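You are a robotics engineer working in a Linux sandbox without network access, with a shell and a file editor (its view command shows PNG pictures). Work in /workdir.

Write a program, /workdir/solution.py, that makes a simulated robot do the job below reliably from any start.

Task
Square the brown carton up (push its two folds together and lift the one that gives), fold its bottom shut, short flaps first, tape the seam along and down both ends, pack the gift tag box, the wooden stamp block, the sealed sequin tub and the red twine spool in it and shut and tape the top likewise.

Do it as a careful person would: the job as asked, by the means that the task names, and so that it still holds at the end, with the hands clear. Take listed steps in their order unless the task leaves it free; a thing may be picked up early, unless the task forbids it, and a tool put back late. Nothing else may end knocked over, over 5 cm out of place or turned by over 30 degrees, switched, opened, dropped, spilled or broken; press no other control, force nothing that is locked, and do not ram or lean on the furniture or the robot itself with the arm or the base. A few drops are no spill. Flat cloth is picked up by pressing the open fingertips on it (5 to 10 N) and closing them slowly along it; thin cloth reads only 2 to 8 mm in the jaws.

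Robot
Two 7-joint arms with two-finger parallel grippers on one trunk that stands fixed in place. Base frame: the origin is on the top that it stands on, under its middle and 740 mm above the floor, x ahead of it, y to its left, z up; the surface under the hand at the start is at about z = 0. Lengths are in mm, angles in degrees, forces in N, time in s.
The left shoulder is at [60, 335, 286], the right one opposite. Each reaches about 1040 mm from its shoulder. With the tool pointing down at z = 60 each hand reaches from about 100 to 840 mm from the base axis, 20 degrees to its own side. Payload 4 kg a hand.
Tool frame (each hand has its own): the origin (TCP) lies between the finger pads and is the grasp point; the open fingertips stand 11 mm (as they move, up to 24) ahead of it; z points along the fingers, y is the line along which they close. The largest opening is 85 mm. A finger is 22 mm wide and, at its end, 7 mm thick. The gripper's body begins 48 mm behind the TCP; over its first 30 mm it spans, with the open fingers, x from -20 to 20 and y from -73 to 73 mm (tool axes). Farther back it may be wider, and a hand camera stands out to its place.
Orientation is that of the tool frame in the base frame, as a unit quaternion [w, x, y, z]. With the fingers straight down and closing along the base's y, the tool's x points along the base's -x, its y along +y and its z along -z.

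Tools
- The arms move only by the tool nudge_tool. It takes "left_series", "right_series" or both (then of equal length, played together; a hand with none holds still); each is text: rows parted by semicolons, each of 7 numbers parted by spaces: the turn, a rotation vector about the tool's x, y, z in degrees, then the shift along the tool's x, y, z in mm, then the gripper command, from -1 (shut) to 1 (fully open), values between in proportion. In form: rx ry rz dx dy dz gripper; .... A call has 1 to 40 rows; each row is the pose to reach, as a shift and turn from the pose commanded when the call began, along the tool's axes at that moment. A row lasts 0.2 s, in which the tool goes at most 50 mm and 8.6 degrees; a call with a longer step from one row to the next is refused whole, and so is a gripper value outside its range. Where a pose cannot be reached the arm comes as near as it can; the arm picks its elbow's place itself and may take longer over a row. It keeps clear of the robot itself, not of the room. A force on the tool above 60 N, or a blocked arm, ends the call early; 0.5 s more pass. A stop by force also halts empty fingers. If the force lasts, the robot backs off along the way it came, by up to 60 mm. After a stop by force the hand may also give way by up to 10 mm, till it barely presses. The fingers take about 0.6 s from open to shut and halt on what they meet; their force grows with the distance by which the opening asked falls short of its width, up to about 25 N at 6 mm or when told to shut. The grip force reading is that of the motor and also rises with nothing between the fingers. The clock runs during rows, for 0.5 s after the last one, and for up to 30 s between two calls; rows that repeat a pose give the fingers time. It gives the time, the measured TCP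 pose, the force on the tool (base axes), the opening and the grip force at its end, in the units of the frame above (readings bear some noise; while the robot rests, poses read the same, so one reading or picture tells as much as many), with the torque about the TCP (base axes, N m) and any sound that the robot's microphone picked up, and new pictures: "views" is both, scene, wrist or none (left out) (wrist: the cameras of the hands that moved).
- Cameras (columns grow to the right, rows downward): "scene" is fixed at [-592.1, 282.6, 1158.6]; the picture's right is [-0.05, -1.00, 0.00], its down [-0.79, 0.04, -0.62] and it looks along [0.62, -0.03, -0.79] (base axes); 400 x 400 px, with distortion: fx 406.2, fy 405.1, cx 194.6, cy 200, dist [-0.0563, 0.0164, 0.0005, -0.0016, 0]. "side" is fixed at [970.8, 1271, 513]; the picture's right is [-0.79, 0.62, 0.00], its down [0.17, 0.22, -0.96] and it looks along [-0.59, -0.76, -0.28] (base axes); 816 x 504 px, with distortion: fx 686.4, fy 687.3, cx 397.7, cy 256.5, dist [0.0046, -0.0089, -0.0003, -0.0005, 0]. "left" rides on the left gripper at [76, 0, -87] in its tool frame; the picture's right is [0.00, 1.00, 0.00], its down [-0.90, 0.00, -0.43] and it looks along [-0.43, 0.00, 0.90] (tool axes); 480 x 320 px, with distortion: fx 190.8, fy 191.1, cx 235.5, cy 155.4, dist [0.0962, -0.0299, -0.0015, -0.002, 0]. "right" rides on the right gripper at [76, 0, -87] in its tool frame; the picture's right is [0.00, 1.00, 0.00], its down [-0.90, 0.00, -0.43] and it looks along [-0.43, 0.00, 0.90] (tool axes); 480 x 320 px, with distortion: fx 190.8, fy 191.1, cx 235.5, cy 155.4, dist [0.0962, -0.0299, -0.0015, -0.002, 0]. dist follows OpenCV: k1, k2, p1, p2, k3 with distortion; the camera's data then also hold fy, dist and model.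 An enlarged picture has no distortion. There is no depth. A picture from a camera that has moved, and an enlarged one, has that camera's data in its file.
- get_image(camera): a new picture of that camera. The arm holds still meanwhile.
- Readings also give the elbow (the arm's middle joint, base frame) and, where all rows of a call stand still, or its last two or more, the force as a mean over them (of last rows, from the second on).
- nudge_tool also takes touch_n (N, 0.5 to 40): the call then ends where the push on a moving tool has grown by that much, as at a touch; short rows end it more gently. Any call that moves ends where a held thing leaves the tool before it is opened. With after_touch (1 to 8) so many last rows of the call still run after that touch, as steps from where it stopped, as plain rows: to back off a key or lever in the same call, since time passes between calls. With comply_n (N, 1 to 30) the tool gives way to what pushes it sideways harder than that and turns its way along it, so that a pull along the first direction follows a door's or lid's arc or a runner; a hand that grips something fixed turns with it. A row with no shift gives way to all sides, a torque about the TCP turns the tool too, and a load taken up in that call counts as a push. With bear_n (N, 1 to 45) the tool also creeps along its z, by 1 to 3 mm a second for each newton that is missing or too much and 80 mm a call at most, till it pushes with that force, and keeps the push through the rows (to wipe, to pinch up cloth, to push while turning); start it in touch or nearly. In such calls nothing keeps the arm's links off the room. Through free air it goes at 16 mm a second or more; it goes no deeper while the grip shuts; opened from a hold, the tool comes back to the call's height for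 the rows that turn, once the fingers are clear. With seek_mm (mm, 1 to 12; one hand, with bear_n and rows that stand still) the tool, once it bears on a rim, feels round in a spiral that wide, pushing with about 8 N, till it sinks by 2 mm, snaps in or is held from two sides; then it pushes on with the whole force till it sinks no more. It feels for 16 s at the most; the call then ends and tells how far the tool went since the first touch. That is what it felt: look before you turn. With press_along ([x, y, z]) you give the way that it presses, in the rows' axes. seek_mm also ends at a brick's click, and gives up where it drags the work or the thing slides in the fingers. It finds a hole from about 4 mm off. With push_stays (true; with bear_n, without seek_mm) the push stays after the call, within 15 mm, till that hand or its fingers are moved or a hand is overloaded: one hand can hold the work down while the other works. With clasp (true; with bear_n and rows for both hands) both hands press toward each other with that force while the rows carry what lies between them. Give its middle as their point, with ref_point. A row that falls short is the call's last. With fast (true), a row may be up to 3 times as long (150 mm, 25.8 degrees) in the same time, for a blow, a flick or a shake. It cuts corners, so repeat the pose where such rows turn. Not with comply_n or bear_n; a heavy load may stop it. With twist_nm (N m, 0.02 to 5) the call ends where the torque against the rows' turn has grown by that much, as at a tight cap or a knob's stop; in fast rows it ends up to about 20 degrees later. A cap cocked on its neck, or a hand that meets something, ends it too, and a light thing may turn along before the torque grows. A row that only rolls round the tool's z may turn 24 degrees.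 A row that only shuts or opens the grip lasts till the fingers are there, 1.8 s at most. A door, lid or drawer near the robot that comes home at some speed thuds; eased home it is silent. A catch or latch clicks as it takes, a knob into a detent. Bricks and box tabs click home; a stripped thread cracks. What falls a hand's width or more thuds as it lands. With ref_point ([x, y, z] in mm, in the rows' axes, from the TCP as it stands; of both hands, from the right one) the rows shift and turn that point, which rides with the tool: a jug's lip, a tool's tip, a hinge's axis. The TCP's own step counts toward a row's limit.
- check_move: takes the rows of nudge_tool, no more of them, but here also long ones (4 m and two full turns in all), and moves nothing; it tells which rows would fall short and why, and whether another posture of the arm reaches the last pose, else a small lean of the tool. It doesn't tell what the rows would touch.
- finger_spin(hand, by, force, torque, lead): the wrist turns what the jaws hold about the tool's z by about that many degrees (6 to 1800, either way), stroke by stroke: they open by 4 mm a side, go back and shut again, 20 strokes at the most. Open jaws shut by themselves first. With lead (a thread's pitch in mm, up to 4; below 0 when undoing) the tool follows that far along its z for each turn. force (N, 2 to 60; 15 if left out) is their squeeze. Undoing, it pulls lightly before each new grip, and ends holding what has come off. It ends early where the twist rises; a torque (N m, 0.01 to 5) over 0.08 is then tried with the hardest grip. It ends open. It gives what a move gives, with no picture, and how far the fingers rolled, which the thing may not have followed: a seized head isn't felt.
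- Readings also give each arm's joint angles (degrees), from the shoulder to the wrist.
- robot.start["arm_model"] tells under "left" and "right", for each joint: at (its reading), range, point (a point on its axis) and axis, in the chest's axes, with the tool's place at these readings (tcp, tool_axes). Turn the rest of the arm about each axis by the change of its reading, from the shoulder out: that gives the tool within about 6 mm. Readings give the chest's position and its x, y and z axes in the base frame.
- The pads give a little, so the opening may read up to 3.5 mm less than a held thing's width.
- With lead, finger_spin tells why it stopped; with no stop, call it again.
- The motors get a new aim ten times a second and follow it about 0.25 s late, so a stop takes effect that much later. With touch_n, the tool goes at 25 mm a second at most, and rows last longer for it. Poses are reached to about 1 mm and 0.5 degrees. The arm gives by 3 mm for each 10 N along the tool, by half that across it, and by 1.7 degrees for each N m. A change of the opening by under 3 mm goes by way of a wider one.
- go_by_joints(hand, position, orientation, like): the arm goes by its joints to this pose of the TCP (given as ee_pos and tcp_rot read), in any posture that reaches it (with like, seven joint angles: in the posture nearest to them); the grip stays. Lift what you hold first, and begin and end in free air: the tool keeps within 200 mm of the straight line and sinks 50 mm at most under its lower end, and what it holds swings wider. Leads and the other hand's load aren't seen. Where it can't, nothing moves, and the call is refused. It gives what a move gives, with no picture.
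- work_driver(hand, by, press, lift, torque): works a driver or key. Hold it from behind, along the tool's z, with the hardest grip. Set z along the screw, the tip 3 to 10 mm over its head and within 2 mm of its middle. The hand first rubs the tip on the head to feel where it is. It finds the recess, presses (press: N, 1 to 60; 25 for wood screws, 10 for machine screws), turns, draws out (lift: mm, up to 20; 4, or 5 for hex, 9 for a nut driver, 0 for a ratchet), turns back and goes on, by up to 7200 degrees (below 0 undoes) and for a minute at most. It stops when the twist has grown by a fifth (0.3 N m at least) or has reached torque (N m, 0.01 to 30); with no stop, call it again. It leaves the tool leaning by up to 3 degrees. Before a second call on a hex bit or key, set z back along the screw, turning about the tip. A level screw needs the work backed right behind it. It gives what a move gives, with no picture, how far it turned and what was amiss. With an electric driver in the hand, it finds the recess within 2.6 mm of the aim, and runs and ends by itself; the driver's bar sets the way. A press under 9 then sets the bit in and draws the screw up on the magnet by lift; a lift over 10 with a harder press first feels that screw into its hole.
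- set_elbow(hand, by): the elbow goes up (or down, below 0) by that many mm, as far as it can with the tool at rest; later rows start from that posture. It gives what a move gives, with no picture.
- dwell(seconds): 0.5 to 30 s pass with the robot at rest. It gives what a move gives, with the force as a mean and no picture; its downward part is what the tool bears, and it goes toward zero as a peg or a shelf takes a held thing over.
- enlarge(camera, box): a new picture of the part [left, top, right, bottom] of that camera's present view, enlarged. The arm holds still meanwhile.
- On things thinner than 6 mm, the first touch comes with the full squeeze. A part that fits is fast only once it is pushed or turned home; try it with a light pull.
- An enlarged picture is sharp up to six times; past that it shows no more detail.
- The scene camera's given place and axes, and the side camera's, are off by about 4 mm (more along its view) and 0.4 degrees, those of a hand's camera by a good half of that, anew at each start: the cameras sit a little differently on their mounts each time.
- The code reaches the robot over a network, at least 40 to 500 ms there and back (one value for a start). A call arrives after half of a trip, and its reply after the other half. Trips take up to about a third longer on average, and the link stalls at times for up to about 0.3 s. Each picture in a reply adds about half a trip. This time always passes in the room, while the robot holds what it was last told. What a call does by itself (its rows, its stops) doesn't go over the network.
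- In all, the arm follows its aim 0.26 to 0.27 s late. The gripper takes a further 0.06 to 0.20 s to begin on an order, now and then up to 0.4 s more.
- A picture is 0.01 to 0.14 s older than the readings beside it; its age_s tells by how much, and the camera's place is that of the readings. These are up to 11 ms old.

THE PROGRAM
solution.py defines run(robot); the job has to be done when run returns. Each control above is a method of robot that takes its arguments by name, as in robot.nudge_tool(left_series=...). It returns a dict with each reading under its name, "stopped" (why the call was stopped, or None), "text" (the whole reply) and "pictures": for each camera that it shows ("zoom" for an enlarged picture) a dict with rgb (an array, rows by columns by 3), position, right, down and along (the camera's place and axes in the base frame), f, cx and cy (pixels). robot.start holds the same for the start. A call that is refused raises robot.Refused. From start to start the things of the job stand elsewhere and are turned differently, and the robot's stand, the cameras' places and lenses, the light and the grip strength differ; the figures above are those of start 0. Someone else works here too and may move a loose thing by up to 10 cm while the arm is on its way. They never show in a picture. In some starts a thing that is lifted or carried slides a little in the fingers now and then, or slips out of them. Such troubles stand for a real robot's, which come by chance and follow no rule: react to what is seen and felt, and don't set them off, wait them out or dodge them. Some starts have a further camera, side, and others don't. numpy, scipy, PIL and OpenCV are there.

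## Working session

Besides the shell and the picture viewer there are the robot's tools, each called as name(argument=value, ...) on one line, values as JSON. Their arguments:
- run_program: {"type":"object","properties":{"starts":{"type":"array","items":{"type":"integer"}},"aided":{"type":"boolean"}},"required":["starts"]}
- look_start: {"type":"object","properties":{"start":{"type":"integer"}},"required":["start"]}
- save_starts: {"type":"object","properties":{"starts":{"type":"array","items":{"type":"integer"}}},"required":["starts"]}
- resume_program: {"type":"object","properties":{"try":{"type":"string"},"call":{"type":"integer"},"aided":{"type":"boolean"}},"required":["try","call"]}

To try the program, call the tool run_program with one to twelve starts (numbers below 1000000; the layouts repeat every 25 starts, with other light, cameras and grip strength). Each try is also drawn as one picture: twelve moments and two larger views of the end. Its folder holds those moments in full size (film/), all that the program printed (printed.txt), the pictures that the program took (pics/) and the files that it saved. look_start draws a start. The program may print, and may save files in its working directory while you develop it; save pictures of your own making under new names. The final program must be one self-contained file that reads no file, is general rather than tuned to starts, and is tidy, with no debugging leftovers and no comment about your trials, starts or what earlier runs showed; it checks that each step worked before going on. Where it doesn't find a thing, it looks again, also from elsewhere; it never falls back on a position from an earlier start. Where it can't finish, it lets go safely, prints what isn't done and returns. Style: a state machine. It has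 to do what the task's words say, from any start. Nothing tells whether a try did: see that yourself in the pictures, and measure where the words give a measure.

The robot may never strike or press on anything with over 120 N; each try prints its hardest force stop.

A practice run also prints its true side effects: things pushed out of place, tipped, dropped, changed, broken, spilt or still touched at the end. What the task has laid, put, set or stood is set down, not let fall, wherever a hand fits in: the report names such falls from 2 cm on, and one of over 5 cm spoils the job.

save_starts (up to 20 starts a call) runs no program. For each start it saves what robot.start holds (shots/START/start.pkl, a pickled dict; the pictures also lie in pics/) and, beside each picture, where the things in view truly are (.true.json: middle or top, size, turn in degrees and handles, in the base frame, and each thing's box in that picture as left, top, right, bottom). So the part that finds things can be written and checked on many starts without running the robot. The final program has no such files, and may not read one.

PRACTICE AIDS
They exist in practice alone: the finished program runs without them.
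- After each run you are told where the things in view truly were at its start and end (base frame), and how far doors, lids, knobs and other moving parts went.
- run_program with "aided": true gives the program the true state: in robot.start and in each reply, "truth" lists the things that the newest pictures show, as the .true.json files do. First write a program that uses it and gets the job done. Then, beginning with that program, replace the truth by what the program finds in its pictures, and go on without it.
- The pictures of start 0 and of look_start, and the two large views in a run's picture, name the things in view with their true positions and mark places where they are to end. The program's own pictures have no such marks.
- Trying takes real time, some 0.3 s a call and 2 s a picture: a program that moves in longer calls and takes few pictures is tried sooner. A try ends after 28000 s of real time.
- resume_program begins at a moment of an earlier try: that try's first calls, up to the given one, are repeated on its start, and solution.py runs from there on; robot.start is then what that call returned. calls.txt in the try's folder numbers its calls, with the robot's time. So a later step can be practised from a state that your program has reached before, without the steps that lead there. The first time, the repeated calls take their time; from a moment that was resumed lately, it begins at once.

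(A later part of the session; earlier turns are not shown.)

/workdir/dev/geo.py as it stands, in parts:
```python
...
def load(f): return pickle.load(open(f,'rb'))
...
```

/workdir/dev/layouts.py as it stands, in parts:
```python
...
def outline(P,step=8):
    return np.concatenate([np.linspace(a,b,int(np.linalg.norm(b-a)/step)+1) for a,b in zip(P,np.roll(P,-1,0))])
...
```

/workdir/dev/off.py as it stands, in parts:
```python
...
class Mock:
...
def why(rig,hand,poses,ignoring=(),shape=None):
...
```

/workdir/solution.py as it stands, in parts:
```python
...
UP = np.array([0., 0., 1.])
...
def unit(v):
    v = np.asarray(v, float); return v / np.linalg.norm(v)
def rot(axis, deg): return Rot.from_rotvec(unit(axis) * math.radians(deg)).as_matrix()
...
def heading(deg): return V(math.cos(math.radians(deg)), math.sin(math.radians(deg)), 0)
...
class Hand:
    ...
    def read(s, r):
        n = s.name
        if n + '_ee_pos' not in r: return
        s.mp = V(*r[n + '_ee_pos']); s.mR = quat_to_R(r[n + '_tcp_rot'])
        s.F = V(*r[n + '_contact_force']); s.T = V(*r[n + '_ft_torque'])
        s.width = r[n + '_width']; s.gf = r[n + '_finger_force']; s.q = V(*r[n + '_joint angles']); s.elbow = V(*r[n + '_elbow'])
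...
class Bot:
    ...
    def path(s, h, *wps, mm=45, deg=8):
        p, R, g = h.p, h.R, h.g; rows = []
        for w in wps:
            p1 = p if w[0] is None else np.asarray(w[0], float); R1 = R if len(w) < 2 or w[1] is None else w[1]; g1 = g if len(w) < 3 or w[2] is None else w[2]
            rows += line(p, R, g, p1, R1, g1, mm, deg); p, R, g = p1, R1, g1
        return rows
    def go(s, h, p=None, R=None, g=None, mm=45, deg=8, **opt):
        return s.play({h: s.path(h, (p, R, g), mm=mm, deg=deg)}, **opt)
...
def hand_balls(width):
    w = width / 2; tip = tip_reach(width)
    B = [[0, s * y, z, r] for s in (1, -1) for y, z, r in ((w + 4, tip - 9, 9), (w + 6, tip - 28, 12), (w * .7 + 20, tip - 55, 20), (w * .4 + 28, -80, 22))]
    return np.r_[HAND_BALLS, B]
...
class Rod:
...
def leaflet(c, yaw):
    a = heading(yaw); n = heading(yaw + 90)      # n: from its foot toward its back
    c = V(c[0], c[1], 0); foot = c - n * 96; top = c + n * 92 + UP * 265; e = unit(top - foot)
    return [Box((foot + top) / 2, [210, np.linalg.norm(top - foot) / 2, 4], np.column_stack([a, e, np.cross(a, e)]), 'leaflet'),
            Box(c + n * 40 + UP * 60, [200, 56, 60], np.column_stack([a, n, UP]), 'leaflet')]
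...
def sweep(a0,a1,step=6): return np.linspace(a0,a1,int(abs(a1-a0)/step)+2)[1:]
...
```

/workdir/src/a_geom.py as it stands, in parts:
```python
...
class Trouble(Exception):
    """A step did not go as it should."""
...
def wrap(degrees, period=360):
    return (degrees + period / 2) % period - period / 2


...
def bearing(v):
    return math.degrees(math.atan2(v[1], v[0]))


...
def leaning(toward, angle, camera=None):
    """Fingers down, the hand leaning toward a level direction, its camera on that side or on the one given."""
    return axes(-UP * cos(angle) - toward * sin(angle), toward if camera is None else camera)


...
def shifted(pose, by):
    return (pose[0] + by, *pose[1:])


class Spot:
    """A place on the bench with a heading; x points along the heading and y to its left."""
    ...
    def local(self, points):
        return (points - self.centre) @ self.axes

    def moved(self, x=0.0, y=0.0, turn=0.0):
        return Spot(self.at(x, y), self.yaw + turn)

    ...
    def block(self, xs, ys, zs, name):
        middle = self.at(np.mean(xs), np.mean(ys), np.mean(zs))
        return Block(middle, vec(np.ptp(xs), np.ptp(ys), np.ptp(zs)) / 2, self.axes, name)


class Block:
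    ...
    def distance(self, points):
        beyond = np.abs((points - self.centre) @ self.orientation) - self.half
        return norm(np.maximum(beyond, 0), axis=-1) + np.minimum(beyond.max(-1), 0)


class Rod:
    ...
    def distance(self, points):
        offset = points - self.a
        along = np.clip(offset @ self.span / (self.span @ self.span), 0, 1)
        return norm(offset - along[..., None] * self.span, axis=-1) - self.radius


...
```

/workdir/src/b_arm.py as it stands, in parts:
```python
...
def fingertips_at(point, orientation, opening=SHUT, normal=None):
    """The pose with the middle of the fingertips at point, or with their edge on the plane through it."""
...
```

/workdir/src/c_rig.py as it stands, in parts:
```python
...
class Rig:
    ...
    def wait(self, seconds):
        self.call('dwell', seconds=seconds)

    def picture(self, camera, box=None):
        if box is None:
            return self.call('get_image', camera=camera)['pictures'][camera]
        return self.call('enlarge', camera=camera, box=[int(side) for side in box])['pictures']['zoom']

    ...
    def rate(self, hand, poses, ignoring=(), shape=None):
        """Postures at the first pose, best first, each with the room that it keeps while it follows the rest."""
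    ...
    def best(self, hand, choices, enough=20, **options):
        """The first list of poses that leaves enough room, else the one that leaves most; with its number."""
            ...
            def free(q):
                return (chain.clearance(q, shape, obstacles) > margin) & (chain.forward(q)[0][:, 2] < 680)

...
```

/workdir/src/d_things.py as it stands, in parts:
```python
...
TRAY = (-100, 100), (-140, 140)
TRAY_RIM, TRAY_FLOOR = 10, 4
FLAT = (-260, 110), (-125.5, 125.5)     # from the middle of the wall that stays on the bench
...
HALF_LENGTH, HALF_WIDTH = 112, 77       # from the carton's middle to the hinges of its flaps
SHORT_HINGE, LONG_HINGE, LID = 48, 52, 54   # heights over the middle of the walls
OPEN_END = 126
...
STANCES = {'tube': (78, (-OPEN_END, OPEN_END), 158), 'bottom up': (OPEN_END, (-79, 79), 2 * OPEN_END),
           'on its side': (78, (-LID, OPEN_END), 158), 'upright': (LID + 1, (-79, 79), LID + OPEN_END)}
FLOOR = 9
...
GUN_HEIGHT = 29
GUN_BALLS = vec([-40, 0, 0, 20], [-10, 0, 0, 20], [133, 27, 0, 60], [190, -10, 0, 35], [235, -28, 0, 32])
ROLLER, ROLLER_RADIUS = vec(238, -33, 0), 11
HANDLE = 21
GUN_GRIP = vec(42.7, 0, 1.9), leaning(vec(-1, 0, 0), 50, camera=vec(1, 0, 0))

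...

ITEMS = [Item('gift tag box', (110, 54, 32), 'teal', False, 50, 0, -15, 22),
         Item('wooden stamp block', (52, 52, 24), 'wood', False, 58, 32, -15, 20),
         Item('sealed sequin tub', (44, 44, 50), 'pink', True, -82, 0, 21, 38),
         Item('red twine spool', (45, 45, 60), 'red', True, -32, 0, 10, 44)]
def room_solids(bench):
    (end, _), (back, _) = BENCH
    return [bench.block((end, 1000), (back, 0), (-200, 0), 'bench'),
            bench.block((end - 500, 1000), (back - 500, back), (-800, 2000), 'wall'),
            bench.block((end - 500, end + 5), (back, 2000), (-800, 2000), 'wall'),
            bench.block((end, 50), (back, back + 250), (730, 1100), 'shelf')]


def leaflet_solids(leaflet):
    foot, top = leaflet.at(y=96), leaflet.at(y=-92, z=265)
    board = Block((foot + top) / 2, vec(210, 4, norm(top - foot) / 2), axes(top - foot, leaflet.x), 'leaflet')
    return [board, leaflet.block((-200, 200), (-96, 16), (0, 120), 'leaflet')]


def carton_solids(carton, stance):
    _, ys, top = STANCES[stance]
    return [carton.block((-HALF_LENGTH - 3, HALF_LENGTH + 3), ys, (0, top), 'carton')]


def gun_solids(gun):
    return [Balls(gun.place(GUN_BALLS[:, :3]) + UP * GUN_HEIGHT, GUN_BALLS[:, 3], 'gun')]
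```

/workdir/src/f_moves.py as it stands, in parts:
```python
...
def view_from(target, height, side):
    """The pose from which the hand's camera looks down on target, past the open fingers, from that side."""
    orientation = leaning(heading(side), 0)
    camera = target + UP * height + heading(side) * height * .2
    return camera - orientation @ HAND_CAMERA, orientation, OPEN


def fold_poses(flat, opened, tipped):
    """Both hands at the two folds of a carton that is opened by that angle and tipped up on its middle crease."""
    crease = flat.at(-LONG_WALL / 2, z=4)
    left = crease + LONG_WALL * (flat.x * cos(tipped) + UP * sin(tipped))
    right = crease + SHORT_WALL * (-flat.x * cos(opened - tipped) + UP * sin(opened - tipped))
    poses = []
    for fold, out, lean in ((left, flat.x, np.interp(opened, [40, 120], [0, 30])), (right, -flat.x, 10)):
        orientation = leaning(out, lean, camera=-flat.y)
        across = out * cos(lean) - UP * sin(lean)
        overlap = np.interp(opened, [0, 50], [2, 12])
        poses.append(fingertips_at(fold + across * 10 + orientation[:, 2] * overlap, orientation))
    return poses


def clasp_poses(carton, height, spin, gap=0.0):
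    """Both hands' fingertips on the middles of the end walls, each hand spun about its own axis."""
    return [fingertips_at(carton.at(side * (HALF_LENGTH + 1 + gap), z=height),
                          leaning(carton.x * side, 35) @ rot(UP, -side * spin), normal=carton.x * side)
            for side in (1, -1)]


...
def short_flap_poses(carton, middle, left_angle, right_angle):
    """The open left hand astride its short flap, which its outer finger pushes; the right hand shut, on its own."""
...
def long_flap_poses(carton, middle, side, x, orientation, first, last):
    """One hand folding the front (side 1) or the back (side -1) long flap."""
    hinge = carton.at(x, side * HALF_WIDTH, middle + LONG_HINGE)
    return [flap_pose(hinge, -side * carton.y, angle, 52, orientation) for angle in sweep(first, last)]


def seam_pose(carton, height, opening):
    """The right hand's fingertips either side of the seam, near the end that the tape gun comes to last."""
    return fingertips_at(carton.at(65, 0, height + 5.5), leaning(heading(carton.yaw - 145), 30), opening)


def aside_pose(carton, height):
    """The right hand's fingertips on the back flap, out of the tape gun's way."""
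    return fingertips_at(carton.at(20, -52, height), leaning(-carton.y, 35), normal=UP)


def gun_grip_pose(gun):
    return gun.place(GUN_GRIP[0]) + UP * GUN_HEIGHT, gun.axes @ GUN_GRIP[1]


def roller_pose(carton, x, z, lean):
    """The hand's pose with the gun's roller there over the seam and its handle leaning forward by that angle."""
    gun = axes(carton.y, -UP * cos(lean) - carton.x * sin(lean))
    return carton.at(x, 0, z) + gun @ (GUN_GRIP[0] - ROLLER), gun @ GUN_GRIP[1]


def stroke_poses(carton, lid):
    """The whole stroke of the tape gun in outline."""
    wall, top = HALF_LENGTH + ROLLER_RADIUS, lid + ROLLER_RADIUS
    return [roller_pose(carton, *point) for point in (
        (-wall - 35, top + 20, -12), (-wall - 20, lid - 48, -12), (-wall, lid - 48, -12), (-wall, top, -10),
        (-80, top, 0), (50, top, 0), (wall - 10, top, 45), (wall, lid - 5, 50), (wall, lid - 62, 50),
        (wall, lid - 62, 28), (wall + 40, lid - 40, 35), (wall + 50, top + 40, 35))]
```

```bash
cd /workdir/src
python3 - <<'EOF'
import re
s=open('d_things.py').read()
s=s.replace("GUN_GRIP = vec(42.7, 0, 1.9), leaning(vec(-1, 0, 0), 50, camera=vec(1, 0, 0))",
"GUN_GRIP = vec(30, 0, 2), leaning(vec(-1, 0, 0), 50, camera=vec(1, 0, 0))\nGUN_IN_HAND = np.c_[(GUN_BALLS[:, :3] - GUN_GRIP[0]) @ GUN_GRIP[1], GUN_BALLS[:, 3]]\nGUN_WEIGHT = 4.3")
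s=s.replace("False, 50, 0, -15, 22)","False, 50, 0, -15, 26)").replace("False, 58, 32, -15, 20)","False, 58, 32, -15, 25)")
s=s.replace('''def gun_solids(gun):''','''def item_solids(item, spot):
    length, width, height = item.size
    return [spot.block((-length / 2, length / 2), (-width / 2, width / 2), (0, TRAY_FLOOR + height), item.name)]


def gun_solids(gun):''')
open('d_things.py','w').write(s)
s=open('f_moves.py').read()
s=s[:s.index('def stroke_poses')]+'''def stroke_poses(carton, lid):
    """The whole stroke of the tape gun in outline."""
    wall, top = HALF_LENGTH + ROLLER_RADIUS, lid + ROLLER_RADIUS
    return [roller_pose(carton, *point) for point in (
        (-wall - 30, lid, -30), (-wall, lid - 48, -30), (-wall, top, -24), (-80, top, -12), (0, top, 0),
        (50, top, 10), (wall - 10, top, 42), (wall, lid - 5, 48), (wall, lid - 65, 48), (wall, lid - 65, 28),
        (wall + 40, lid - 40, 35))]


'''
s=s.replace("[2, 12])","[0, 12])").replace("z=4)\n    left = crease","z=4)\n    left = crease")
open('f_moves.py','w').write(s)
EOF
cat > g_job.py <<'EOF'
# ---------------------------------------------------------------------------------------------- the job

class Job:
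    """The state machine. Each state is a method that returns the name of the next one."""

    TRIES = 4

    def __init__(self, robot):
        self.rig = Rig(robot)
        self.left, self.right = self.rig.left, self.rig.right
        self.bench = self.leaflet = self.station = self.flat_place = None
        self.tray = self.tray_home = self.tray_parking = self.gun = self.gun_home = self.carton = None
        self.items = {}
        self.stance = 'flat'
        self.done = []

    def run(self, state='survey'):
        failures = {}
        while state:
            try:
                state = self.enter(state)
            except Trouble as trouble:
                failures[state] = failures.get(state, 0) + 1
                print(f'{state}: {trouble}')
                self.let_go()
                if failures[state] >= self.TRIES:
                    print('Given up. Done:', self.done)
                    return

    def enter(self, state):
        return getattr(self, state)()

    # ------------------------------------------------------------------ looking

    def furnish(self):
        """Tells the planner where things were last seen."""
        scenery = self.rig.scenery = {}
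        if self.bench:
            scenery['room'] = room_solids(self.bench)
        if self.leaflet:
            scenery['leaflet'] = leaflet_solids(self.leaflet)
        if self.carton and self.stance in STANCES:
            scenery['carton'] = carton_solids(self.carton, self.stance)
        if self.gun:
            scenery['gun'] = gun_solids(self.gun)
        for item in ITEMS:
            if item.name in self.items:
                scenery[item.name] = item_solids(item, self.items[item.name])

    def look(self, what, target, height, find, side=None):
        """Looks down on target with the left hand's camera, from other sides and higher up if need be."""
        hand = self.left
        side = bearing(hand.pose[1][:, 0]) if side is None else side
        for first, lift in ((0, 0), (90, 80), (-90, 140)):
            sides = [side + first + turn for turn in (0, 45, -45, 90, -90, 135, -135, 180)]
            view, _ = self.rig.best(hand, [[view_from(target, height + lift, each)] for each in sides], enough=35)
            self.rig.travel(hand, view)
            found = find(self.rig.picture('left'))
            if found:
                return found
        raise Trouble(f'cannot find the {what}')

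    def look_at_flat(self):
        self.carton = self.look('flat carton', self.carton.at(-60), 380, lambda view: find_flat(view, self.carton))
        return self.carton

    def look_at_carton(self, shut=False):
        self.rest(self.right)
        middle, _, top = STANCES[self.stance]
        target = self.carton.at(z=middle + LID if shut else top)
        self.carton = self.look('carton', target, 290, lambda view: find_carton(view, self.carton, self.stance, shut))
        self.furnish()
        return self.carton

    def look_at_tray(self):
        self.tray, self.items = self.look('tray', self.tray.centre, 380, lambda view: find_tray(view, self.tray))
        self.furnish()
        return self.tray

    def look_at_gun(self):
        self.gun = self.look('tape gun', self.gun.at(40, z=GUN_HEIGHT), 300, lambda view: find_gun(view, self.gun),
                             side=self.gun.yaw + 180)
        self.furnish()
        return self.gun

    # ------------------------------------------------------------------ small moves

    def rest(self, hand):
        """Takes the hand out of the way, to its own side of the work."""
        side = 1 if hand is self.left else -1
        out = self.station.x * side
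        position = self.station.at(side * 300, 0, 310)
        if norm(hand.pose[0] - position) > 30:
            choices = [[(position, leaning(out, 20) @ rot(UP, spin))] for spin in (0, 45, -45, 90, -90)]
            self.rig.travel(hand, self.rig.best(hand, choices)[0])

    def rise(self, hand, by):
        self.rig.go(hand, shifted(hand.pose, UP * by))

    def press(self, hand, direction, force, stiffness):
        """Shifts the hand along direction till it pushes with about that force. Gives the shift."""
        total = 0.0
        for _ in range(4):
            missing = force + hand.force @ direction
            if abs(missing) < .2 * force:
                return total
            step = np.clip(missing / stiffness, -6, 6)
            pose = shifted(hand.pose, direction * step)
            self.rig.go(hand, pose, pose, pose, mm=3)
            total += step
        if -hand.force @ direction < .5 * force:
            raise Trouble(f'the {hand.name} hand meets nothing to press on')
        return total

    def let_go(self):
        for hand in (self.left, self.right):
            try:
                self.rise(hand, 60)
            except Trouble as trouble:
                print(trouble)

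    # ------------------------------------------------------------------ states: getting ready

    def survey(self):
        def find(view):
            return find_layout(view)

        self.rise(self.left, 380 - self.left.pose[0][2])
        self.bench, self.leaflet, self.carton, self.tray, self.items, self.gun = self.look(
            'things on the bench', vec(230, 170, 0), 520, find, side=135)
        self.furnish()
        self.tray_home = self.tray
        self.station, self.flat_place = choose_station(self.bench, self.leaflet, self.left.chain.base)
        self.tray_parking = choose_parking(self.tray, self.station, self.bench, self.leaflet, self.left.chain.base)
        return 'clear_tray'

    def clear_tray(self):
        if not self.tray.near(self.tray_parking, 12, 8):
            self.slide_tray(self.tray_parking)
            return 'clear_tray'
        return 'place_flat'

    def slide_tray(self, goal):
        """Pinches the tray's rim and slides the tray to goal."""
        rig, hand = self.rig, self.left
        tray = self.look_at_tray()
        if tray.near(goal, 12, 8):
            return
        way = unit(tray.local(goal.centre) + 1e-6)
        half_x, half_y = TRAY[0][1] - 2, TRAY[1][1] - 2
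        rim = [(side * half_x, y, 90) for side in (1, -1) for y in np.linspace(-110, 110, 9)]
        rim += [(x, side * half_y, 0) for side in (1, -1) for x in np.linspace(-70, 70, 5)]
        rim.sort(key=lambda point: abs(point[0] * way[1] - point[1] * way[0]) - .2 * (point[:2] @ way[:2]))
        solids = [solid for name in self.items for solid in rig.scenery[name]]
        fingers = hand_balls(24)
        choices = []
        for x, y, turn in rim:
            for flip in (0, 180):
                here, there = [fingertips_at(spot.at(x, y, TRAY_FLOOR + 1.5), leaning(heading(spot.yaw + turn + flip), 0))
                               for spot in (tray, goal)]
                centres = here[0] + fingers[:, :3] @ here[1].T
                if all((solid.distance(centres) - fingers[:, 3]).min() > 3 for solid in solids):
                    choices.append([(here[0] + UP * 110, here[1], 24), (*here[:2], 24), there, shifted(there, UP * 110)])
        (above, here, there, _), _ = rig.best(hand, choices[:12], ignoring=tuple(self.items))
        rig.travel(hand, [above, here, there], ignoring=tuple(self.items))
        rig.go(hand, shifted(here, UP * 15))
        rig.go(hand, here, mm=5)
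        rig.grip(hand, SHUT)
        rig.go(hand, there, mm=12, deg=3)
        rig.grip(hand, 24)
        self.rise(hand, 110)
        self.tray = goal
        self.items = {name: Spot(goal.place(tray.local(spot.centre)), spot.yaw + goal.yaw - tray.yaw)
                      for name, spot in self.items.items()}
        self.furnish()
        self.look_at_tray()

    def place_flat(self):
        """Slides the flat carton, under the right hand's open fingertips, to where there is room to open it."""
        rig, hand = self.rig, self.right
        flat, goal = self.look_at_flat(), self.flat_place
        if flat.near(goal, 10, 3):
            return 'square_up'
        self.rest(self.left)
        choices = []
        for x, turn in itertools.product((-60, -30, 0), (0, -45, -90, 45)):
            here, there = [fingertips_at(spot.at(x, 0, 8), leaning(heading(spot.yaw + turn), 0), OPEN) for spot in (flat, goal)]
            choices.append([shifted(here, UP * 130), here, there, shifted(there, UP * 130)])
        poses, _ = rig.best(hand, choices)
        _, here, there, _ = poses
        rig.travel(hand, poses)
        rig.go(hand, shifted(here, UP * 12))
        if not rig.go(hand, shifted(here, UP * -8), touch_n=6):
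            raise Trouble('the fingertips do not meet the carton')
        rig.go(hand, *[hand.pose] * 4, bear_n=10)
        rig.go(hand, shifted(there, UP * (hand.pose[0][2] - there[0][2])), mm=15, deg=3, bear_n=10)
        self.rise(hand, 130)
        self.carton = goal
        self.rest(hand)
        return 'place_flat'

    # ------------------------------------------------------------------ states: the carton

    def square_up(self):
        """Pushes the folds together, lifts the one that gives and folds the carton past square, as it springs back."""
        rig, left, right, flat = self.rig, self.left, self.right, self.carton
        route = [(0, 0), (40, 0), (60, 18), (90, 40), (FOLD_PAST, FOLD_PAST - 92)]
        outline_poses = [fold_poses(flat, *angles) for angles in route]
        for hand, side, poses in zip((left, right), (1, -1), zip(*outline_poses)):
            rig.travel(hand, [shifted(poses[0], flat.x * side * 14 + UP * 130), *poses], ignoring=('other arm',))
        start = outline_poses[0]
        rig.move({hand: [shifted(pose, flat.x * side * 14 + UP * height) for height in (20, 1.5)]
                  for hand, side, pose in zip((left, right), (1, -1), start)}, mm=20)
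        rig.go(left, shifted(start[0], UP * 1.5), mm=6)
        if not rig.go(right, shifted(start[1], flat.x * 25 + UP * 1.5), touch_n=6):
            raise Trouble('the fingertips do not meet the fold')
        low = right.pose
        rig.go(right, *[low] * 6, shifted(low, UP * 92), mm=4, bear_n=31, press_along=(flat.x @ low[1]).tolist())
        advance = (right.measured[0] - low[0]) @ flat.x
        print('advance', advance)
        if not 20 < advance < 65:
            raise Trouble('the fold did not give')
        flat = flat.moved(x=(left.measured[0] - start[0][0]) @ flat.x)

        def follow(corners):
            angles = np.concatenate([np.linspace(a, b, int(np.abs(np.subtract(b, a)).max() / 4) + 2)[1:]
                                     for a, b in zip(corners, corners[1:])])
            rig.move(dict(zip((left, right), zip(*[fold_poses(flat, *each) for each in angles]))))

        follow(route[1:])
        rig.wait(6)
        follow([route[-1], (110, 28), (92, 8), (86, 0)])
        rig.move({left: [shifted(left.pose, flat.x * 20 + UP * 10), shifted(left.pose, flat.x * 30 + UP * 180)],
                  right: [shifted(right.pose, flat.x * -35), shifted(right.pose, flat.x * -50 + UP * 60)]}, mm=25)
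        self.carton, self.stance = flat, 'tube'
        self.furnish()
        return 'roll'

    def roll(self):
        """Lifts the carton between the fingertips and turns it a quarter turn about its length by spinning both hands."""
        rig, hands = self.rig, (self.left, self.right)
        carton, goal = self.look_at_carton('bottom' in self.done and self.stance == 'bottom up'), self.station
        after = {'tube': 'bottom up', 'bottom up': 'on its side', 'on its side': 'upright'}[self.stance]
        low, high, down = STANCES[self.stance][0], 168, STANCES[after][0]
        plans = []
        for index, hand in enumerate(hands):
            def plan(first, index=index):
                def poses(gap):
                    stops = [(carton, low + 110, first, 30), (carton, low, first, 18), (carton, low, first, gap),
                             (goal, high, first, gap)]
                    stops += [(goal, high, spin, gap) for spin in sweep(first, first + SPIN, 8)[1:]]
                    stops += [(goal, down + 15, first + SPIN, gap), (goal, down - 3, first + SPIN, gap),
                              (goal, down - 3, first + SPIN, 20), (goal, down + 110, first + SPIN, 40)]
                    return [clasp_poses(*stop)[index] for stop in stops]
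                return poses

            windows = [plan(first) for first in (-40, -25, -55, -70)]
            poses, number = rig.best(hand, [window(0) for window in windows], ignoring=('carton', 'other arm'))
            rig.travel(hand, poses, ignoring=('carton', 'other arm'))
            plans.append(windows[number])

        def play(first, last, gap, **options):
            rig.move({hand: plan(gap)[first:last] for hand, plan in zip(hands, plans)}, **options)

        def squeeze():
            return (self.left.force - self.right.force) @ carton.x / 2

        play(1, 2, 0)
        gap = -1.0
        for _ in range(5):
            play(2, 3, gap, mm=5)
            if squeeze() > 6.5:
                break
            gap -= min(3.0, (8 - squeeze()) / 2)
        else:
            raise Trouble('the hands find no hold on the carton')
        print('gap', gap, squeeze())
        play(3, -4, gap, mm=15)
        print('squeeze', squeeze())
        play(-4, -3, gap, mm=15)
        play(-3, -1, gap, mm=5)
        play(-1, None, gap)
        self.carton, self.stance = goal, after
        self.furnish()
        return {'bottom up': 'fold_shut', 'on its side': 'roll', 'upright': 'pack'}[after]

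    def fold_shut(self):
        """Folds the short flaps in and holds them down while the long flaps are folded over them."""
        rig, left, right = self.rig, self.left, self.right
        carton, middle = self.look_at_carton(), STANCES[self.stance][0]
        angles = [(a, a) for a in sweep(-15, 48)] + list(zip(np.linspace(50, 62, 8), np.linspace(54, 97, 8)))
        angles += [(a, 97) for a in sweep(66, 93)]
        lefts, rights = zip(*[short_flap_poses(carton, middle, *each) for each in angles])
        rig.travel(left, [shifted(lefts[0], UP * 60), *lefts], ignoring=('carton', 'other arm'))
        rig.travel(right, [shifted(rights[0], UP * 60 - carton.x * 10), *rights], ignoring=('carton', 'other arm'))
        rig.move({left: lefts, right: rights}, mm=20)
        rig.go(left, shifted(left.pose, UP * -3))

        rig.go(right, shifted(right.pose, UP * 25 - carton.x * 25), shifted(right.pose, UP * 110 - carton.x * 60))
        orientations = [leaning(heading(carton.yaw - 135), 25) @ rot(UP, spin) for spin in (0, 40, -40, 80, 110, -80)]
        choices = [long_flap_poses(carton, middle, -1, -45, each, -18, 93) for each in orientations]
        choices = [[shifted(poses[0], UP * 65), *poses] for poses in choices]
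        _, number = rig.best(right, [poses[:14] for poses in choices], ignoring=('carton',), enough=12)
        back = choices[number]
        rig.travel(right, back, ignoring=('carton', 'other arm'))
        rig.go(right, *back[1:14], mm=20)
        self.rise(left, 100)
        rig.go(right, *back[14:], mm=20)
        self.press(right, -UP, 10, 1.5)

        front = long_flap_poses(carton, middle, 1, -15, leaning(carton.x, 25), -18, 92)
        rig.travel(left, [shifted(front[0], UP * 60), *front], ignoring=('carton', 'other arm'))
        rig.go(left, *front, mm=20)
        self.press(left, -UP, 8, 2)
        rig.wait(5)
        rig.move({left: [shifted(left.pose, UP * 30 + carton.y * 25), shifted(left.pose, UP * 100 + carton.x * 30 + carton.y * 25)],
                  right: [shifted(right.pose, UP * 30 - carton.y * 25), shifted(right.pose, UP * 100 - carton.x * 30 - carton.y * 25)]}, mm=20)
        return 'hold_seam'

    def hold_seam(self):
        """The right hand presses both long flaps down."""
        rig, hand = self.rig, self.right
        carton, lid = self.look_at_carton(shut=True), STANCES[self.stance][0] + LID
        self.rest(self.left)
        poses = [seam_pose(carton, lid + 100, OPEN), seam_pose(carton, lid, 30), aside_pose(carton, lid + 25),
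                 aside_pose(carton, lid)]
        rig.travel(hand, poses, ignoring=('carton', 'other arm'))
        rig.go(hand, seam_pose(carton, lid + 55, OPEN))
        rig.go(hand, *[seam_pose(carton, lid + height, opening)
                       for height, opening in zip(np.linspace(50, -4, 12), np.linspace(OPEN, 34, 12))])
        self.press(hand, -UP, 14, 1.2)
        return 'take_gun'

    def take_gun(self):
        rig, hand = self.rig, self.left
        gun = self.look_at_gun()
        self.gun_home = self.gun_home or gun
        grip = gun_grip_pose(gun)
        rig.travel(hand, [(grip[0] + UP * 110, grip[1], 52), grip, shifted(grip, UP * 90),
                          shifted(grip, UP * 120 - gun.x * 200)], ignoring=('gun',))
        rig.go(hand, shifted(grip, UP * 25))
        rig.go(hand, grip, touch_n=8)
        rig.grip(hand, SHUT)
        if abs(hand.width - HANDLE) > 5:
            rig.grip(hand, 52)
            raise Trouble('the handle is not in the fingers')
        hand.load, hand.weight, self.gun = GUN_IN_HAND, GUN_WEIGHT, None
        self.furnish()
        rig.go(hand, shifted(grip, UP * 90), mm=12)
        rig.go(hand, shifted(grip, UP * 120 - gun.x * 200), mm=30)
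        return 'tape'

    def tape(self):
        """Runs the gun up one end wall, along the seam and down the other end wall, and cuts the tape."""
        rig, left, right, carton = self.rig, self.left, self.right, self.carton
        lid = STANCES[self.stance][0] + LID
        wall, top = HALF_LENGTH + ROLLER_RADIUS, lid + ROLLER_RADIUS

        def roller(*points, **options):
            return rig.go(left, *[roller_pose(carton, *point) for point in points], **options)

        rig.travel(left, stroke_poses(carton, lid), ignoring=('carton', 'other arm'))
        rig.heard.clear()
        roller((-wall - 14, lid - 50, -30))
        if not roller((-wall + 16, lid - 50, -30), touch_n=3):
            raise Trouble('the roller does not meet the carton')
        near = (left.pose[0] - roller_pose(carton, 0, lid - 50, -30)[0]) @ carton.x
        touch = near
        near += self.press(left, carton.x, 8.5, 1.0)
        print('wall', touch, near)
        top -= 2.5
        roller((near, lid - 5, -30), (near, top, -26), (-100, top, -20), (-70, top, -10), mm=5, deg=2)
        top -= self.press(left, -UP, 10, 3.5)
        print('top', top - lid, rig.heard)

        rig.go(right, (right.pose[0] + UP * 30, right.pose[1], SHUT), aside_pose(carton, lid + 25))
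        rig.go(right, aside_pose(carton, lid - 6), mm=8)
        self.press(right, -UP, 17, 1.0)

        far = touch + 2 * wall - 10
        roller((0, top, 0), (50, top, 10), (far - 14, top, 40), mm=8, deg=3)
        roller((far + 2, top, 45), (far + 2, lid, 48), (far, lid - 10, 48), mm=4, deg=3)
        far -= self.press(left, -carton.x, 9, .9)
        print('far', far, rig.heard)
        roller((far, lid - 65, 48), mm=5)
        roller((far + 4, lid - 65, 28), deg=3)
        print(rig.heard)
        roller((far + 45, lid - 45, 35), (far + 70, lid + 50, 35), mm=20)
        print(rig.heard)
        self.rise(right, 90)
        self.done.append('bottom' if self.stance == 'bottom up' else 'top')
        return 'put_gun_back'

    def put_gun_back(self):
        rig, hand, home = self.rig, self.left, self.gun_home
        self.rest(self.right)
        grip = gun_grip_pose(home)
        rig.travel(hand, [shifted(grip, UP * 120 - home.x * 200), shifted(grip, UP * 90), grip])
        rig.go(hand, shifted(grip, UP * 90), shifted(grip, UP * 20), mm=25)
        rig.go(hand, shifted(grip, UP * -6), touch_n=5)
        hand.load, hand.weight, self.gun = None, 0.0, home
        rig.grip(hand, 52)
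        rig.go(hand, shifted(grip, UP * 110))
        self.furnish()
        return 'make_way' if 'top' in self.done else 'roll'

    # ------------------------------------------------------------------ states: packing and tidying

    def pack(self):
        rig, hand = self.rig, self.left
        item = next((item for item in ITEMS if item.name not in self.done), None)
        if item is None:
            return 'fold_shut'
        carton = self.look_at_carton()
        spot = self.items[item.name]
        spot = self.items[item.name] = self.look(item.name, spot.at(z=item.size[2]), 260,
                                                 lambda view: find_item(view, item, spot))
        self.furnish()
        opening = item.size[1] + 22
        place = leaning(carton.x * np.sign(item.lean), abs(item.lean))
        rest = FLOOR + item.support + item.hold
        above = OPEN_END + LID + item.hold + 30
        inside = [(carton.at(item.place * .6, 0, above), place), (carton.at(item.place * .6, 0, 80 + item.hold), place),
                  (carton.at(item.place, 0, min(rest + 25, 72 + item.hold) if item.place > -50 and item.round else rest + 20), place),
                  (carton.at(item.place, 0, rest), place)]
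        period = 30 if item.round else 90 if item.size[0] == item.size[1] else 180
        sides = sorted(spot.yaw + np.arange(0, 360, period), key=lambda side: abs(wrap(side - bearing(place[:, 0]))))
        others = [solid for name in self.items if name != item.name for solid in rig.scenery[name]]
        fingers, choices = hand_balls(opening), []
        for side in sides:
            pick = spot.at(z=TRAY_FLOOR + item.hold), leaning(heading(side), abs(item.lean)), opening
            centres = pick[0] + fingers[:, :3] @ pick[1].T
            gap = min([(solid.distance(centres) - fingers[:, 3]).min() for solid in others + rig.scenery['carton']])
            choices.append((min(gap, 5), [shifted(pick, UP * 110), pick, shifted(pick, UP * (above - pick[0][2])), *inside]))
        choices.sort(key=lambda choice: -choice[0])
        ignoring = ('carton', *self.items)
        poses, _ = rig.best(hand, [poses for _, poses in choices], ignoring=ignoring)
        rig.travel(hand, poses, ignoring=ignoring)
        rig.go(hand, shifted(poses[1], UP * 25))
        rig.go(hand, poses[1], mm=10)
        rig.grip(hand, SHUT)
        print('width', hand.width)
        if abs(hand.width - item.size[1]) > 6:
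            rig.grip(hand, opening)
            raise Trouble(f'the {item.name} is not in the fingers')
        hand.load = vec([0, 0, 0, 30])
        del self.items[item.name]
        self.furnish()
        rig.go(hand, poses[2][:2], inside[0], mm=30)
        rig.go(hand, *inside[1:3], mm=15)
        touched = rig.go(hand, shifted(inside[3], UP * -8), touch_n=4)
        print('set', touched, hand.measured[0][2] - rest)
        hand.load = None
        rig.grip(hand, item.size[1] + 12)
        rig.go(hand, shifted(hand.pose, UP * 45), *inside[1::-1], mm=25)
        self.done.append(item.name)
        return 'pack'

    def make_way(self):
        """Pushes the finished carton along the bench, off the tray's own place."""
        rig, hand = self.rig, self.left
        if self.tray.near(self.tray_home, 15, 8):
            return 'finish'
        carton = self.look_at_carton(shut=True)
        rim = carton.local(self.tray_home.place(outline(*TRAY)))
        rim = rim[np.abs(rim[:, 1]) < HALF_WIDTH + 25]
        overlap = HALF_LENGTH + 25 - rim[:, 0].min() if len(rim) else 0
        if overlap > 12:
            orientation = leaning(carton.x, 30)
            here, there = [fingertips_at(carton.at(HALF_LENGTH + x, 0, 40), orientation, 75, carton.x) for x in (15, -overlap)]
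            poses = [shifted(here, UP * 170 + carton.x * 15), here, there, shifted(there, UP * 170 + carton.x * 30)]
            rig.travel(hand, poses, ignoring=('carton',))
            rig.go(hand, here)
            rig.go(hand, there, mm=10)
            rig.go(hand, shifted(there, carton.x * 15), poses[3])
            self.carton = carton.moved(x=-overlap)
            self.furnish()
            return 'make_way'
        return 'return_tray'

    def return_tray(self):
        if not self.tray.near(self.tray_home, 15, 8):
            self.slide_tray(self.tray_home)
            return 'return_tray'
        return 'finish'

    def finish(self):
        self.rest(self.left)
        self.rest(self.right)
        print('The carton is packed, shut and taped.')


def run(robot):
    Job(robot).run()
EOF
cat >> f_moves.py <<'EOF'
FOLD_PAST = 140
SPIN = 140


def choose_station(bench, leaflet, left_base):
    """Where the carton is worked on, and where it lies to be opened: in reach of both arms, clear of the leaflet."""
    station = Spot(left_base, bench.yaw).moved(141, -218)
    solids = [*leaflet_solids(leaflet), *TRUNK, Rod(left_base, left_base + UP * 230, 50, 'pedestal')]
    edge = outline(*FLAT, z=5)

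    def room(flat):
        return min(solid.distance(flat.place(edge)).min() for solid in solids)

    flats = [station.moved(x, y, turn) for x in (0, 20) for y in range(0, 56, 4) for turn in (0, 4, -4, 8, -8)]
    return station, max(flats, key=lambda flat: min(room(flat), 16) - .02 * norm(flat.centre - station.centre)
                        - .3 * abs(flat.yaw - station.yaw))


def choose_parking(tray, station, bench, leaflet, left_base):
    """The nearest place for the tray that leaves the station free."""
    solids = [station.block((-300, 165), (-135, 175), (0, 100), 'work'), *leaflet_solids(leaflet),
              Rod(left_base, left_base + UP * 230, 60, 'pedestal')]
    rim = tray.place(outline(*TRAY, z=5))
    shifts = sorted((bench.x * x + bench.y * y for x in range(0, 320, 15) for y in range(-390, 60, 15)), key=norm)
    for shift in shifts:
        overhang = bench.local(rim + shift)[:, :2].max()
        if min(solid.distance(rim + shift).min() for solid in solids) > 0 and overhang < max(10, bench.local(rim)[:, 1].max() + 1):
            return Spot(tray.centre + shift, tray.yaw)
    raise Trouble('there is no room to work in')


EOF
cd /workdir; cat > dev/overlay.py <<'EOF'


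# ================================================================ development overlay
import pickle, os
from PIL import Image
np.set_printoptions(precision=1, suppress=True, linewidth=170)
DEV = dict(n=0, truth={}, shots=0, job=None, t=0, fresh={})
def uv(p): return vec((p[0]+p[1])/2**.5,(p[0]-p[1])/2**.5,p[2])
def _note(r):
    if r.get('truth'): DEV['fresh']={t['name']:t for t in r['truth']}; DEV['truth'].update(DEV['fresh'])
_call = Rig.call
def call(self, control, **k):
    DEV['n'] += 1
    r = _call(self, control, **k); _note(r); DEV['t'] = r.get('t', DEV['t'])
    if control in ('nudge_tool', 'go_by_joints', 'dwell') and VERBOSE:
        extra = ' | '.join(l for l in r['text'].split('\n') if l and not l.startswith(('t:', 'left_', 'right_', 'chest', 'pictures', 'left joints', 'right joints', 'hardest', 'stops so')))
        extra = extra.replace('the force on the tool changed by as much as was asked', 'touch').split('; the commanded')[0] + (' heard' + extra.split('heard')[1] if 'heard' in extra and '; the commanded' in extra else '')
        for h in (self.left, self.right):
            if h.name + '_series' in k or k.get('hand') == h.name or control == 'dwell':
                print('#%d t%.0f %s %s' % (DEV['n'], DEV['t'], control[0], h.name[0]), uv(h.measured[0]), 'F', uv(h.force), 'w%.0f' % h.width, np.round(h.q).astype(int), extra[:200]); extra = ''
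    return r
Rig.call = call
def _code(v):
    if isinstance(v, Spot): return ('spot', v.centre.tolist(), v.yaw)
    if isinstance(v, dict): return {k: _code(x) for k, x in v.items()}
    return v
def _decode(v):
    if isinstance(v, tuple) and v and isinstance(v[0], str) and v[0] == 'spot': return Spot(v[1], v[2])
    if isinstance(v, dict): return {k: _decode(x) for k, x in v.items()}
    return v
def brief():
    out = []
    for n, t in sorted(DEV['fresh'].items()):
        if 'now' in t:
            if abs(t['now']) > 1.5 and 'back wall' not in n and 'right wall' not in n: out.append('%s=%g' % (n.replace('brown carton ', '').replace(' flap', '').replace('bottom', 'B').replace('top', 'T'), t['now']))
        elif n == 'brown carton': out.append('carton %s yaw %d tilt %d' % (np.round(uv(t['centre'])).astype(int).tolist(), t['yaw'], t['tilt']))
    print('    truth:', ', '.join(out))
def snap(name, P=None, size=520, cam=None):
    job = DEV['job']; rig = job.rig
    if getattr(rig.robot, 'mock', False): return
    cams = DEV['cams']; cam = cam if cam in cams else 'side' if 'side' in cams else 'scene'; c = cams[cam]
    P = job.station.at(z=130) if P is None else P
    d = P - c['position']; z = d @ c['along']; u = vec(c['cx'] + c['f'] * (d @ c['right']) / z, c['cy'] + c['f'] * (d @ c['down']) / z)
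    H, W = {'scene': (400, 400), 'side': (504, 816)}[cam]; r = min(size / 2 * c['f'] / z, H / 2); a = W / H
    u = np.clip(u, [r * a, r], [W - r * a, H - r])
    p = rig.picture(cam, [u[0] - r * a, u[1] - r, u[0] + r * a, u[1] + r])
    Image.fromarray(p['rgb']).save('s%03d_%s.png' % (DEV['n'], name)); brief()
_enter = Job.enter
def enter(self, state):
    DEV['job'] = self
    memory = dict(state=state, n=DEV['n'], truth=DEV['truth'], job={k: _code(v) for k, v in vars(self).items() if k not in ('rig', 'left', 'right')},
                  hands={h.name: (h.pose, h.opening, h.load, h.weight) for h in (self.left, self.right)})
    if not getattr(self.rig.robot, 'mock', False): pickle.dump(memory, open('mem%03d_%s.pkl' % (DEV['n'], state), 'wb'))
    print('== %s at call %d, t %.0f' % (state, DEV['n'], DEV['t']))
    DEV['entered'] = DEV.get('entered', []) + [state]
    if STOP and DEV['entered'].count(STOP[0]) >= STOP[1]:
        if self.station: snap('end')
        return None
    return _enter(self, state)
Job.enter = enter
def _keep(kind, view, **k):
    if getattr(DEV['job'].rig.robot, 'mock', False): return
    pickle.dump(dict(kind=kind, view=view, truth=DEV['fresh'], all=DEV['truth'], args=_code(k)), open('v%03d_%s.pkl' % (DEV['n'], kind), 'wb'))
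    if kind in ('carton', 'flat'): brief()
def _spot(name, turn=0):
    t = DEV['truth'][name]; return Spot(t['centre'], t['yaw'] + turn)
def _mock(): return getattr(DEV['job'].rig.robot, 'mock', False)
def _items(): return {i.name: _spot(i.name) for i in ITEMS if i.name in DEV['truth'] and i.name not in DEV['job'].done}
def _gun():
    t = next((t for n, t in DEV['truth'].items() if 'gun' in n or 'dispenser' in n), None)
    return Spot(t['handles'][0], t['yaw']) if t else Spot((-213, -23), -45)
def true_layout(view):
    bench = Spot((-58, 460), 90) if DEV['truth']['order tray']['centre'][1] < 300 else Spot((608 / 2 ** .5, 1108 / 2 ** .5), 45)
    return bench, _spot('carton leaflet', 180), _spot('brown carton', 180), _spot('order tray'), _items(), _gun()
def true_flat(view, guess): return guess if _mock() else _spot('brown carton', 180)
def true_tray(view, guess): return (guess, DEV['job'].items) if _mock() else (_spot('order tray'), _items())
def true_item(view, item, guess): return guess if _mock() else _spot(item.name)
def true_gun(view, guess): return guess if _mock() else _gun()
def true_carton(view, guess, stance, shut):
    if _mock(): return guess
    t = DEV['truth']['brown carton']; s = Spot(t['centre'], guess.yaw + wrap(t['yaw'] - guess.yaw, 180))
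    shear = 75 * cos(DEV['truth'].get('brown carton left wall', {}).get('now', 90))
    return s.moved(-shear, {'bottom up': -77, 'upright': 77}.get(stance, 0))
def _stub(kind, names):
    real, true = globals().get('find_' + kind), globals()['true_' + kind]
    def find(view, *a):
        _keep(kind, view, **{n: (x.name if isinstance(x, Item) else x) for n, x in zip(names, a)})
        if real is None or TRUTH or _mock(): return true(view, *a)
        return real(view, *a)
    globals()['find_' + kind] = find
for _k, _n in (('layout', ()), ('flat', ('guess',)), ('tray', ('guess',)), ('item', ('item', 'guess')), ('gun', ('guess',)), ('carton', ('guess', 'stance', 'shut'))): _stub(_k, _n)
def run(robot):
    if RESUME:
        start, memory = pickle.loads(bytes.fromhex(RESUME)); robot.start.setdefault('arm_model', start['arm_model'])
        DEV['cams'] = start['pictures']
    else:
        DEV['cams'] = robot.start['pictures']
        if not getattr(robot, 'mock', False): pickle.dump(dict(arm_model=robot.start['arm_model'], pictures={k: {a: b for a, b in c.items() if a != 'rgb'} for k, c in robot.start['pictures'].items()}), open('start.pkl', 'wb'))
    _note(robot.start); job = Job(robot); state = 'survey'
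    if RESUME:
        vars(job).update(_decode(memory['job'])); DEV['n'] = memory['n']; DEV['truth'] = memory['truth']; state = memory['state']
        for h in (job.left, job.right): h.pose, h.opening, h.load, h.weight = memory['hands'][h.name]; h.read(robot.start)
        job.furnish()
    Job.TRIES = TRIES
    job.run(state)
    print('== over at call %d, t %.0f' % (DEV['n'], DEV['t']))
EOF
cat > dev/build.py <<'EOF'
#!/usr/bin/env python3
"""build.py [final] [truth] [quiet] [tries=N] [stop=state[:n]] [from=RUN:CALL] [extra=file]"""
import sys, glob, pickle, os, py_compile
os.chdir('/workdir'); A = dict((a.split('=') + [True])[:2] for a in sys.argv[1:])
text = ''.join(open(f).read() for f in sorted(glob.glob('src/[a-z]_*.py')))
if 'final' not in A:
    resume = ''
    if 'from' in A:
        run, call = A['from'].split(':'); d = glob.glob('runs/%s*' % run)[0]; m = sorted(glob.glob('%s/mem%03d_*.pkl' % (d, int(call))), key=os.path.getmtime)[-1]
        n = d.split('start')[1]; st = [f for f in sorted(glob.glob('runs/*_start%s/start.pkl' % n))][-1]
        resume = pickle.dumps((pickle.load(open(st, 'rb')), pickle.load(open(m, 'rb')))).hex(); print(m)
    stop = (A['stop'].split(':') + [1])[:2] if 'stop' in A else None
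    if stop: stop[1] = int(stop[1])
    text += '\nTRUTH, VERBOSE, TRIES, STOP = %r, %r, %d, %r\nRESUME = %r\n' % ('truth' in A, 'quiet' not in A, int(A.get('tries', 4)), stop, resume) + open('dev/overlay.py').read()
    if 'extra' in A: text += open(A['extra']).read()
open('solution.py', 'w').write(text); py_compile.compile('solution.py', doraise=True)
EOF
chmod +x dev/build.py
cat > dev/dry.py <<'EOF'
exec(open('/workdir/dev/off.py').read())
TRUTH,VERBOSE,TRIES,STOP,RESUME=True,'-v' in sys.argv,1,None,''
exec(compile(open('/workdir/dev/overlay.py').read(),'overlay','exec'))
import io, contextlib
_move=Rig.move
def move(self,paths,mm=45,deg=8,**o):
    job=DEV['job']
    if 'touch_n' in o:
        h,(p,)=next(iter(paths.items())); share={'tape':.5,'square_up':.35}.get(DEV['entered'][-1],.7)
        _move(self,{h:[(h.pose[0]+(p[0]-h.pose[0])*share,p[1])]},mm,deg); return True
    if 'press_along' in o:
        h=job.right; _move(self,{h:[shifted(h.pose,UP*92+job.carton.x*35)]}); return False
    r=_move(self,paths,mm,deg)
    if DEV['entered'][-1]=='roll': job.left.force=job.carton.x*8; job.right.force=-job.carton.x*8
    return r
Rig.move=move
Job.press=lambda *a: 0.
_grip=Rig.grip
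def grip(self,h,o):
    _grip(self,h,o); s=DEV['entered'][-1]
    if o==0 and s=='take_gun': h.width=21
    if o==0 and s=='pack': h.width=next(i for i in ITEMS if i.name not in DEV['job'].done).size[1]
Rig.grip=grip
_trace=Rig.trace; _rate=Rig.rate; LOG=[]
_travel=Rig.travel
def travel(self,h,poses,**k):
    t=self.robot.t; c=self.robot.calls; r=self.rate(h,poses,**k); room=r[0][1] if r else -99
    w=why(self,h,poses,k.get('ignoring',())) if room<12 else ''
    try: _travel(self,h,poses,**k)
    finally:
        if w or self.robot.t-t>14 or '-a' in sys.argv: LOG.append('   %s %s room %.0f t %.0f calls %d %s'%(DEV['entered'][-1],h.name,room,self.robot.t-t,self.robot.calls-c,w))
Rig.travel=travel
Job.let_go=lambda s:None
for i in [int(a) for a in sys.argv[1:] if a.isdigit()]:
    DEV.update(n=0,truth={},entered=[]); LOG.clear(); t=time.time(); out=io.StringIO()
    with contextlib.redirect_stdout(sys.stdout if VERBOSE else out): run(Mock(i))
    L=out.getvalue().split('\n'); j=DEV['job']
    print(i,'cpu %.0f'%(time.time()-t),'flat',uv(j.flat_place.centre)[:2],j.flat_place.yaw,'tray shift %.0f'%norm(j.tray_parking.centre-j.tray_home.centre),[l for l in L if ': ' in l and 'truth' not in l or 'over' in l or 'short' in l]); print('\n'.join(LOG),flush=True)
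EOF
python3 dev/dry.py 13 -a
```

```text
13 cpu 7 flat [416.7  -1. ] 45.0 tray shift 60 ['put_gun_back: no free way for the left arm', "Given up. Done: ['bottom']", '== over at call 145, t 325']
   survey left room 50 t 7 calls 4 
   clear_tray left room 50 t 5 calls 2 
   clear_tray left room 50 t 2 calls 1 
   clear_tray left room 50 t 2 calls 1 
   place_flat left room 50 t 14 calls 3 
   place_flat left room 36 t 9 calls 1 
   place_flat right room 20 t 12 calls 4 
   place_flat right room 45 t 16 calls 8 
   place_flat left room 50 t 5 calls 2 
   square_up left room 42 t 5 calls 2 
   square_up right room 22 t 16 calls 9 
   roll right room 45 t 6 calls 3 
   roll left room 50 t 5 calls 3 
   roll left room 50 t 4 calls 2 
   roll right room 22 t 9 calls 5 
   fold_shut right room 45 t 11 calls 6 
   fold_shut left room 50 t 4 calls 2 
   fold_shut left room 50 t 2 calls 1 
   fold_shut right room 42 t 4 calls 2 
   fold_shut right room 50 t 11 calls 6 
   fold_shut left room 50 t 5 calls 2 
   hold_seam right room 45 t 2 calls 1 
   hold_seam left room 50 t 4 calls 2 
   hold_seam left room 36 t 4 calls 2 
   hold_seam right room 50 t 7 calls 2 
   take_gun left room 8 t 6 calls 1 8 mast ball 16 step 0/1 [ -18  -63  -74   85  -63  106 -114]
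   take_gun left room 49 t 4 calls 1 
   tape left room 25 t 8 calls 2 
   put_gun_back right room 45 t 6 calls 2 
   put_gun_back left room -13 t 0 calls 0 -13 bracket ball 38 step 4/8 [ 173   50   -1   80   38   87 -143]
```

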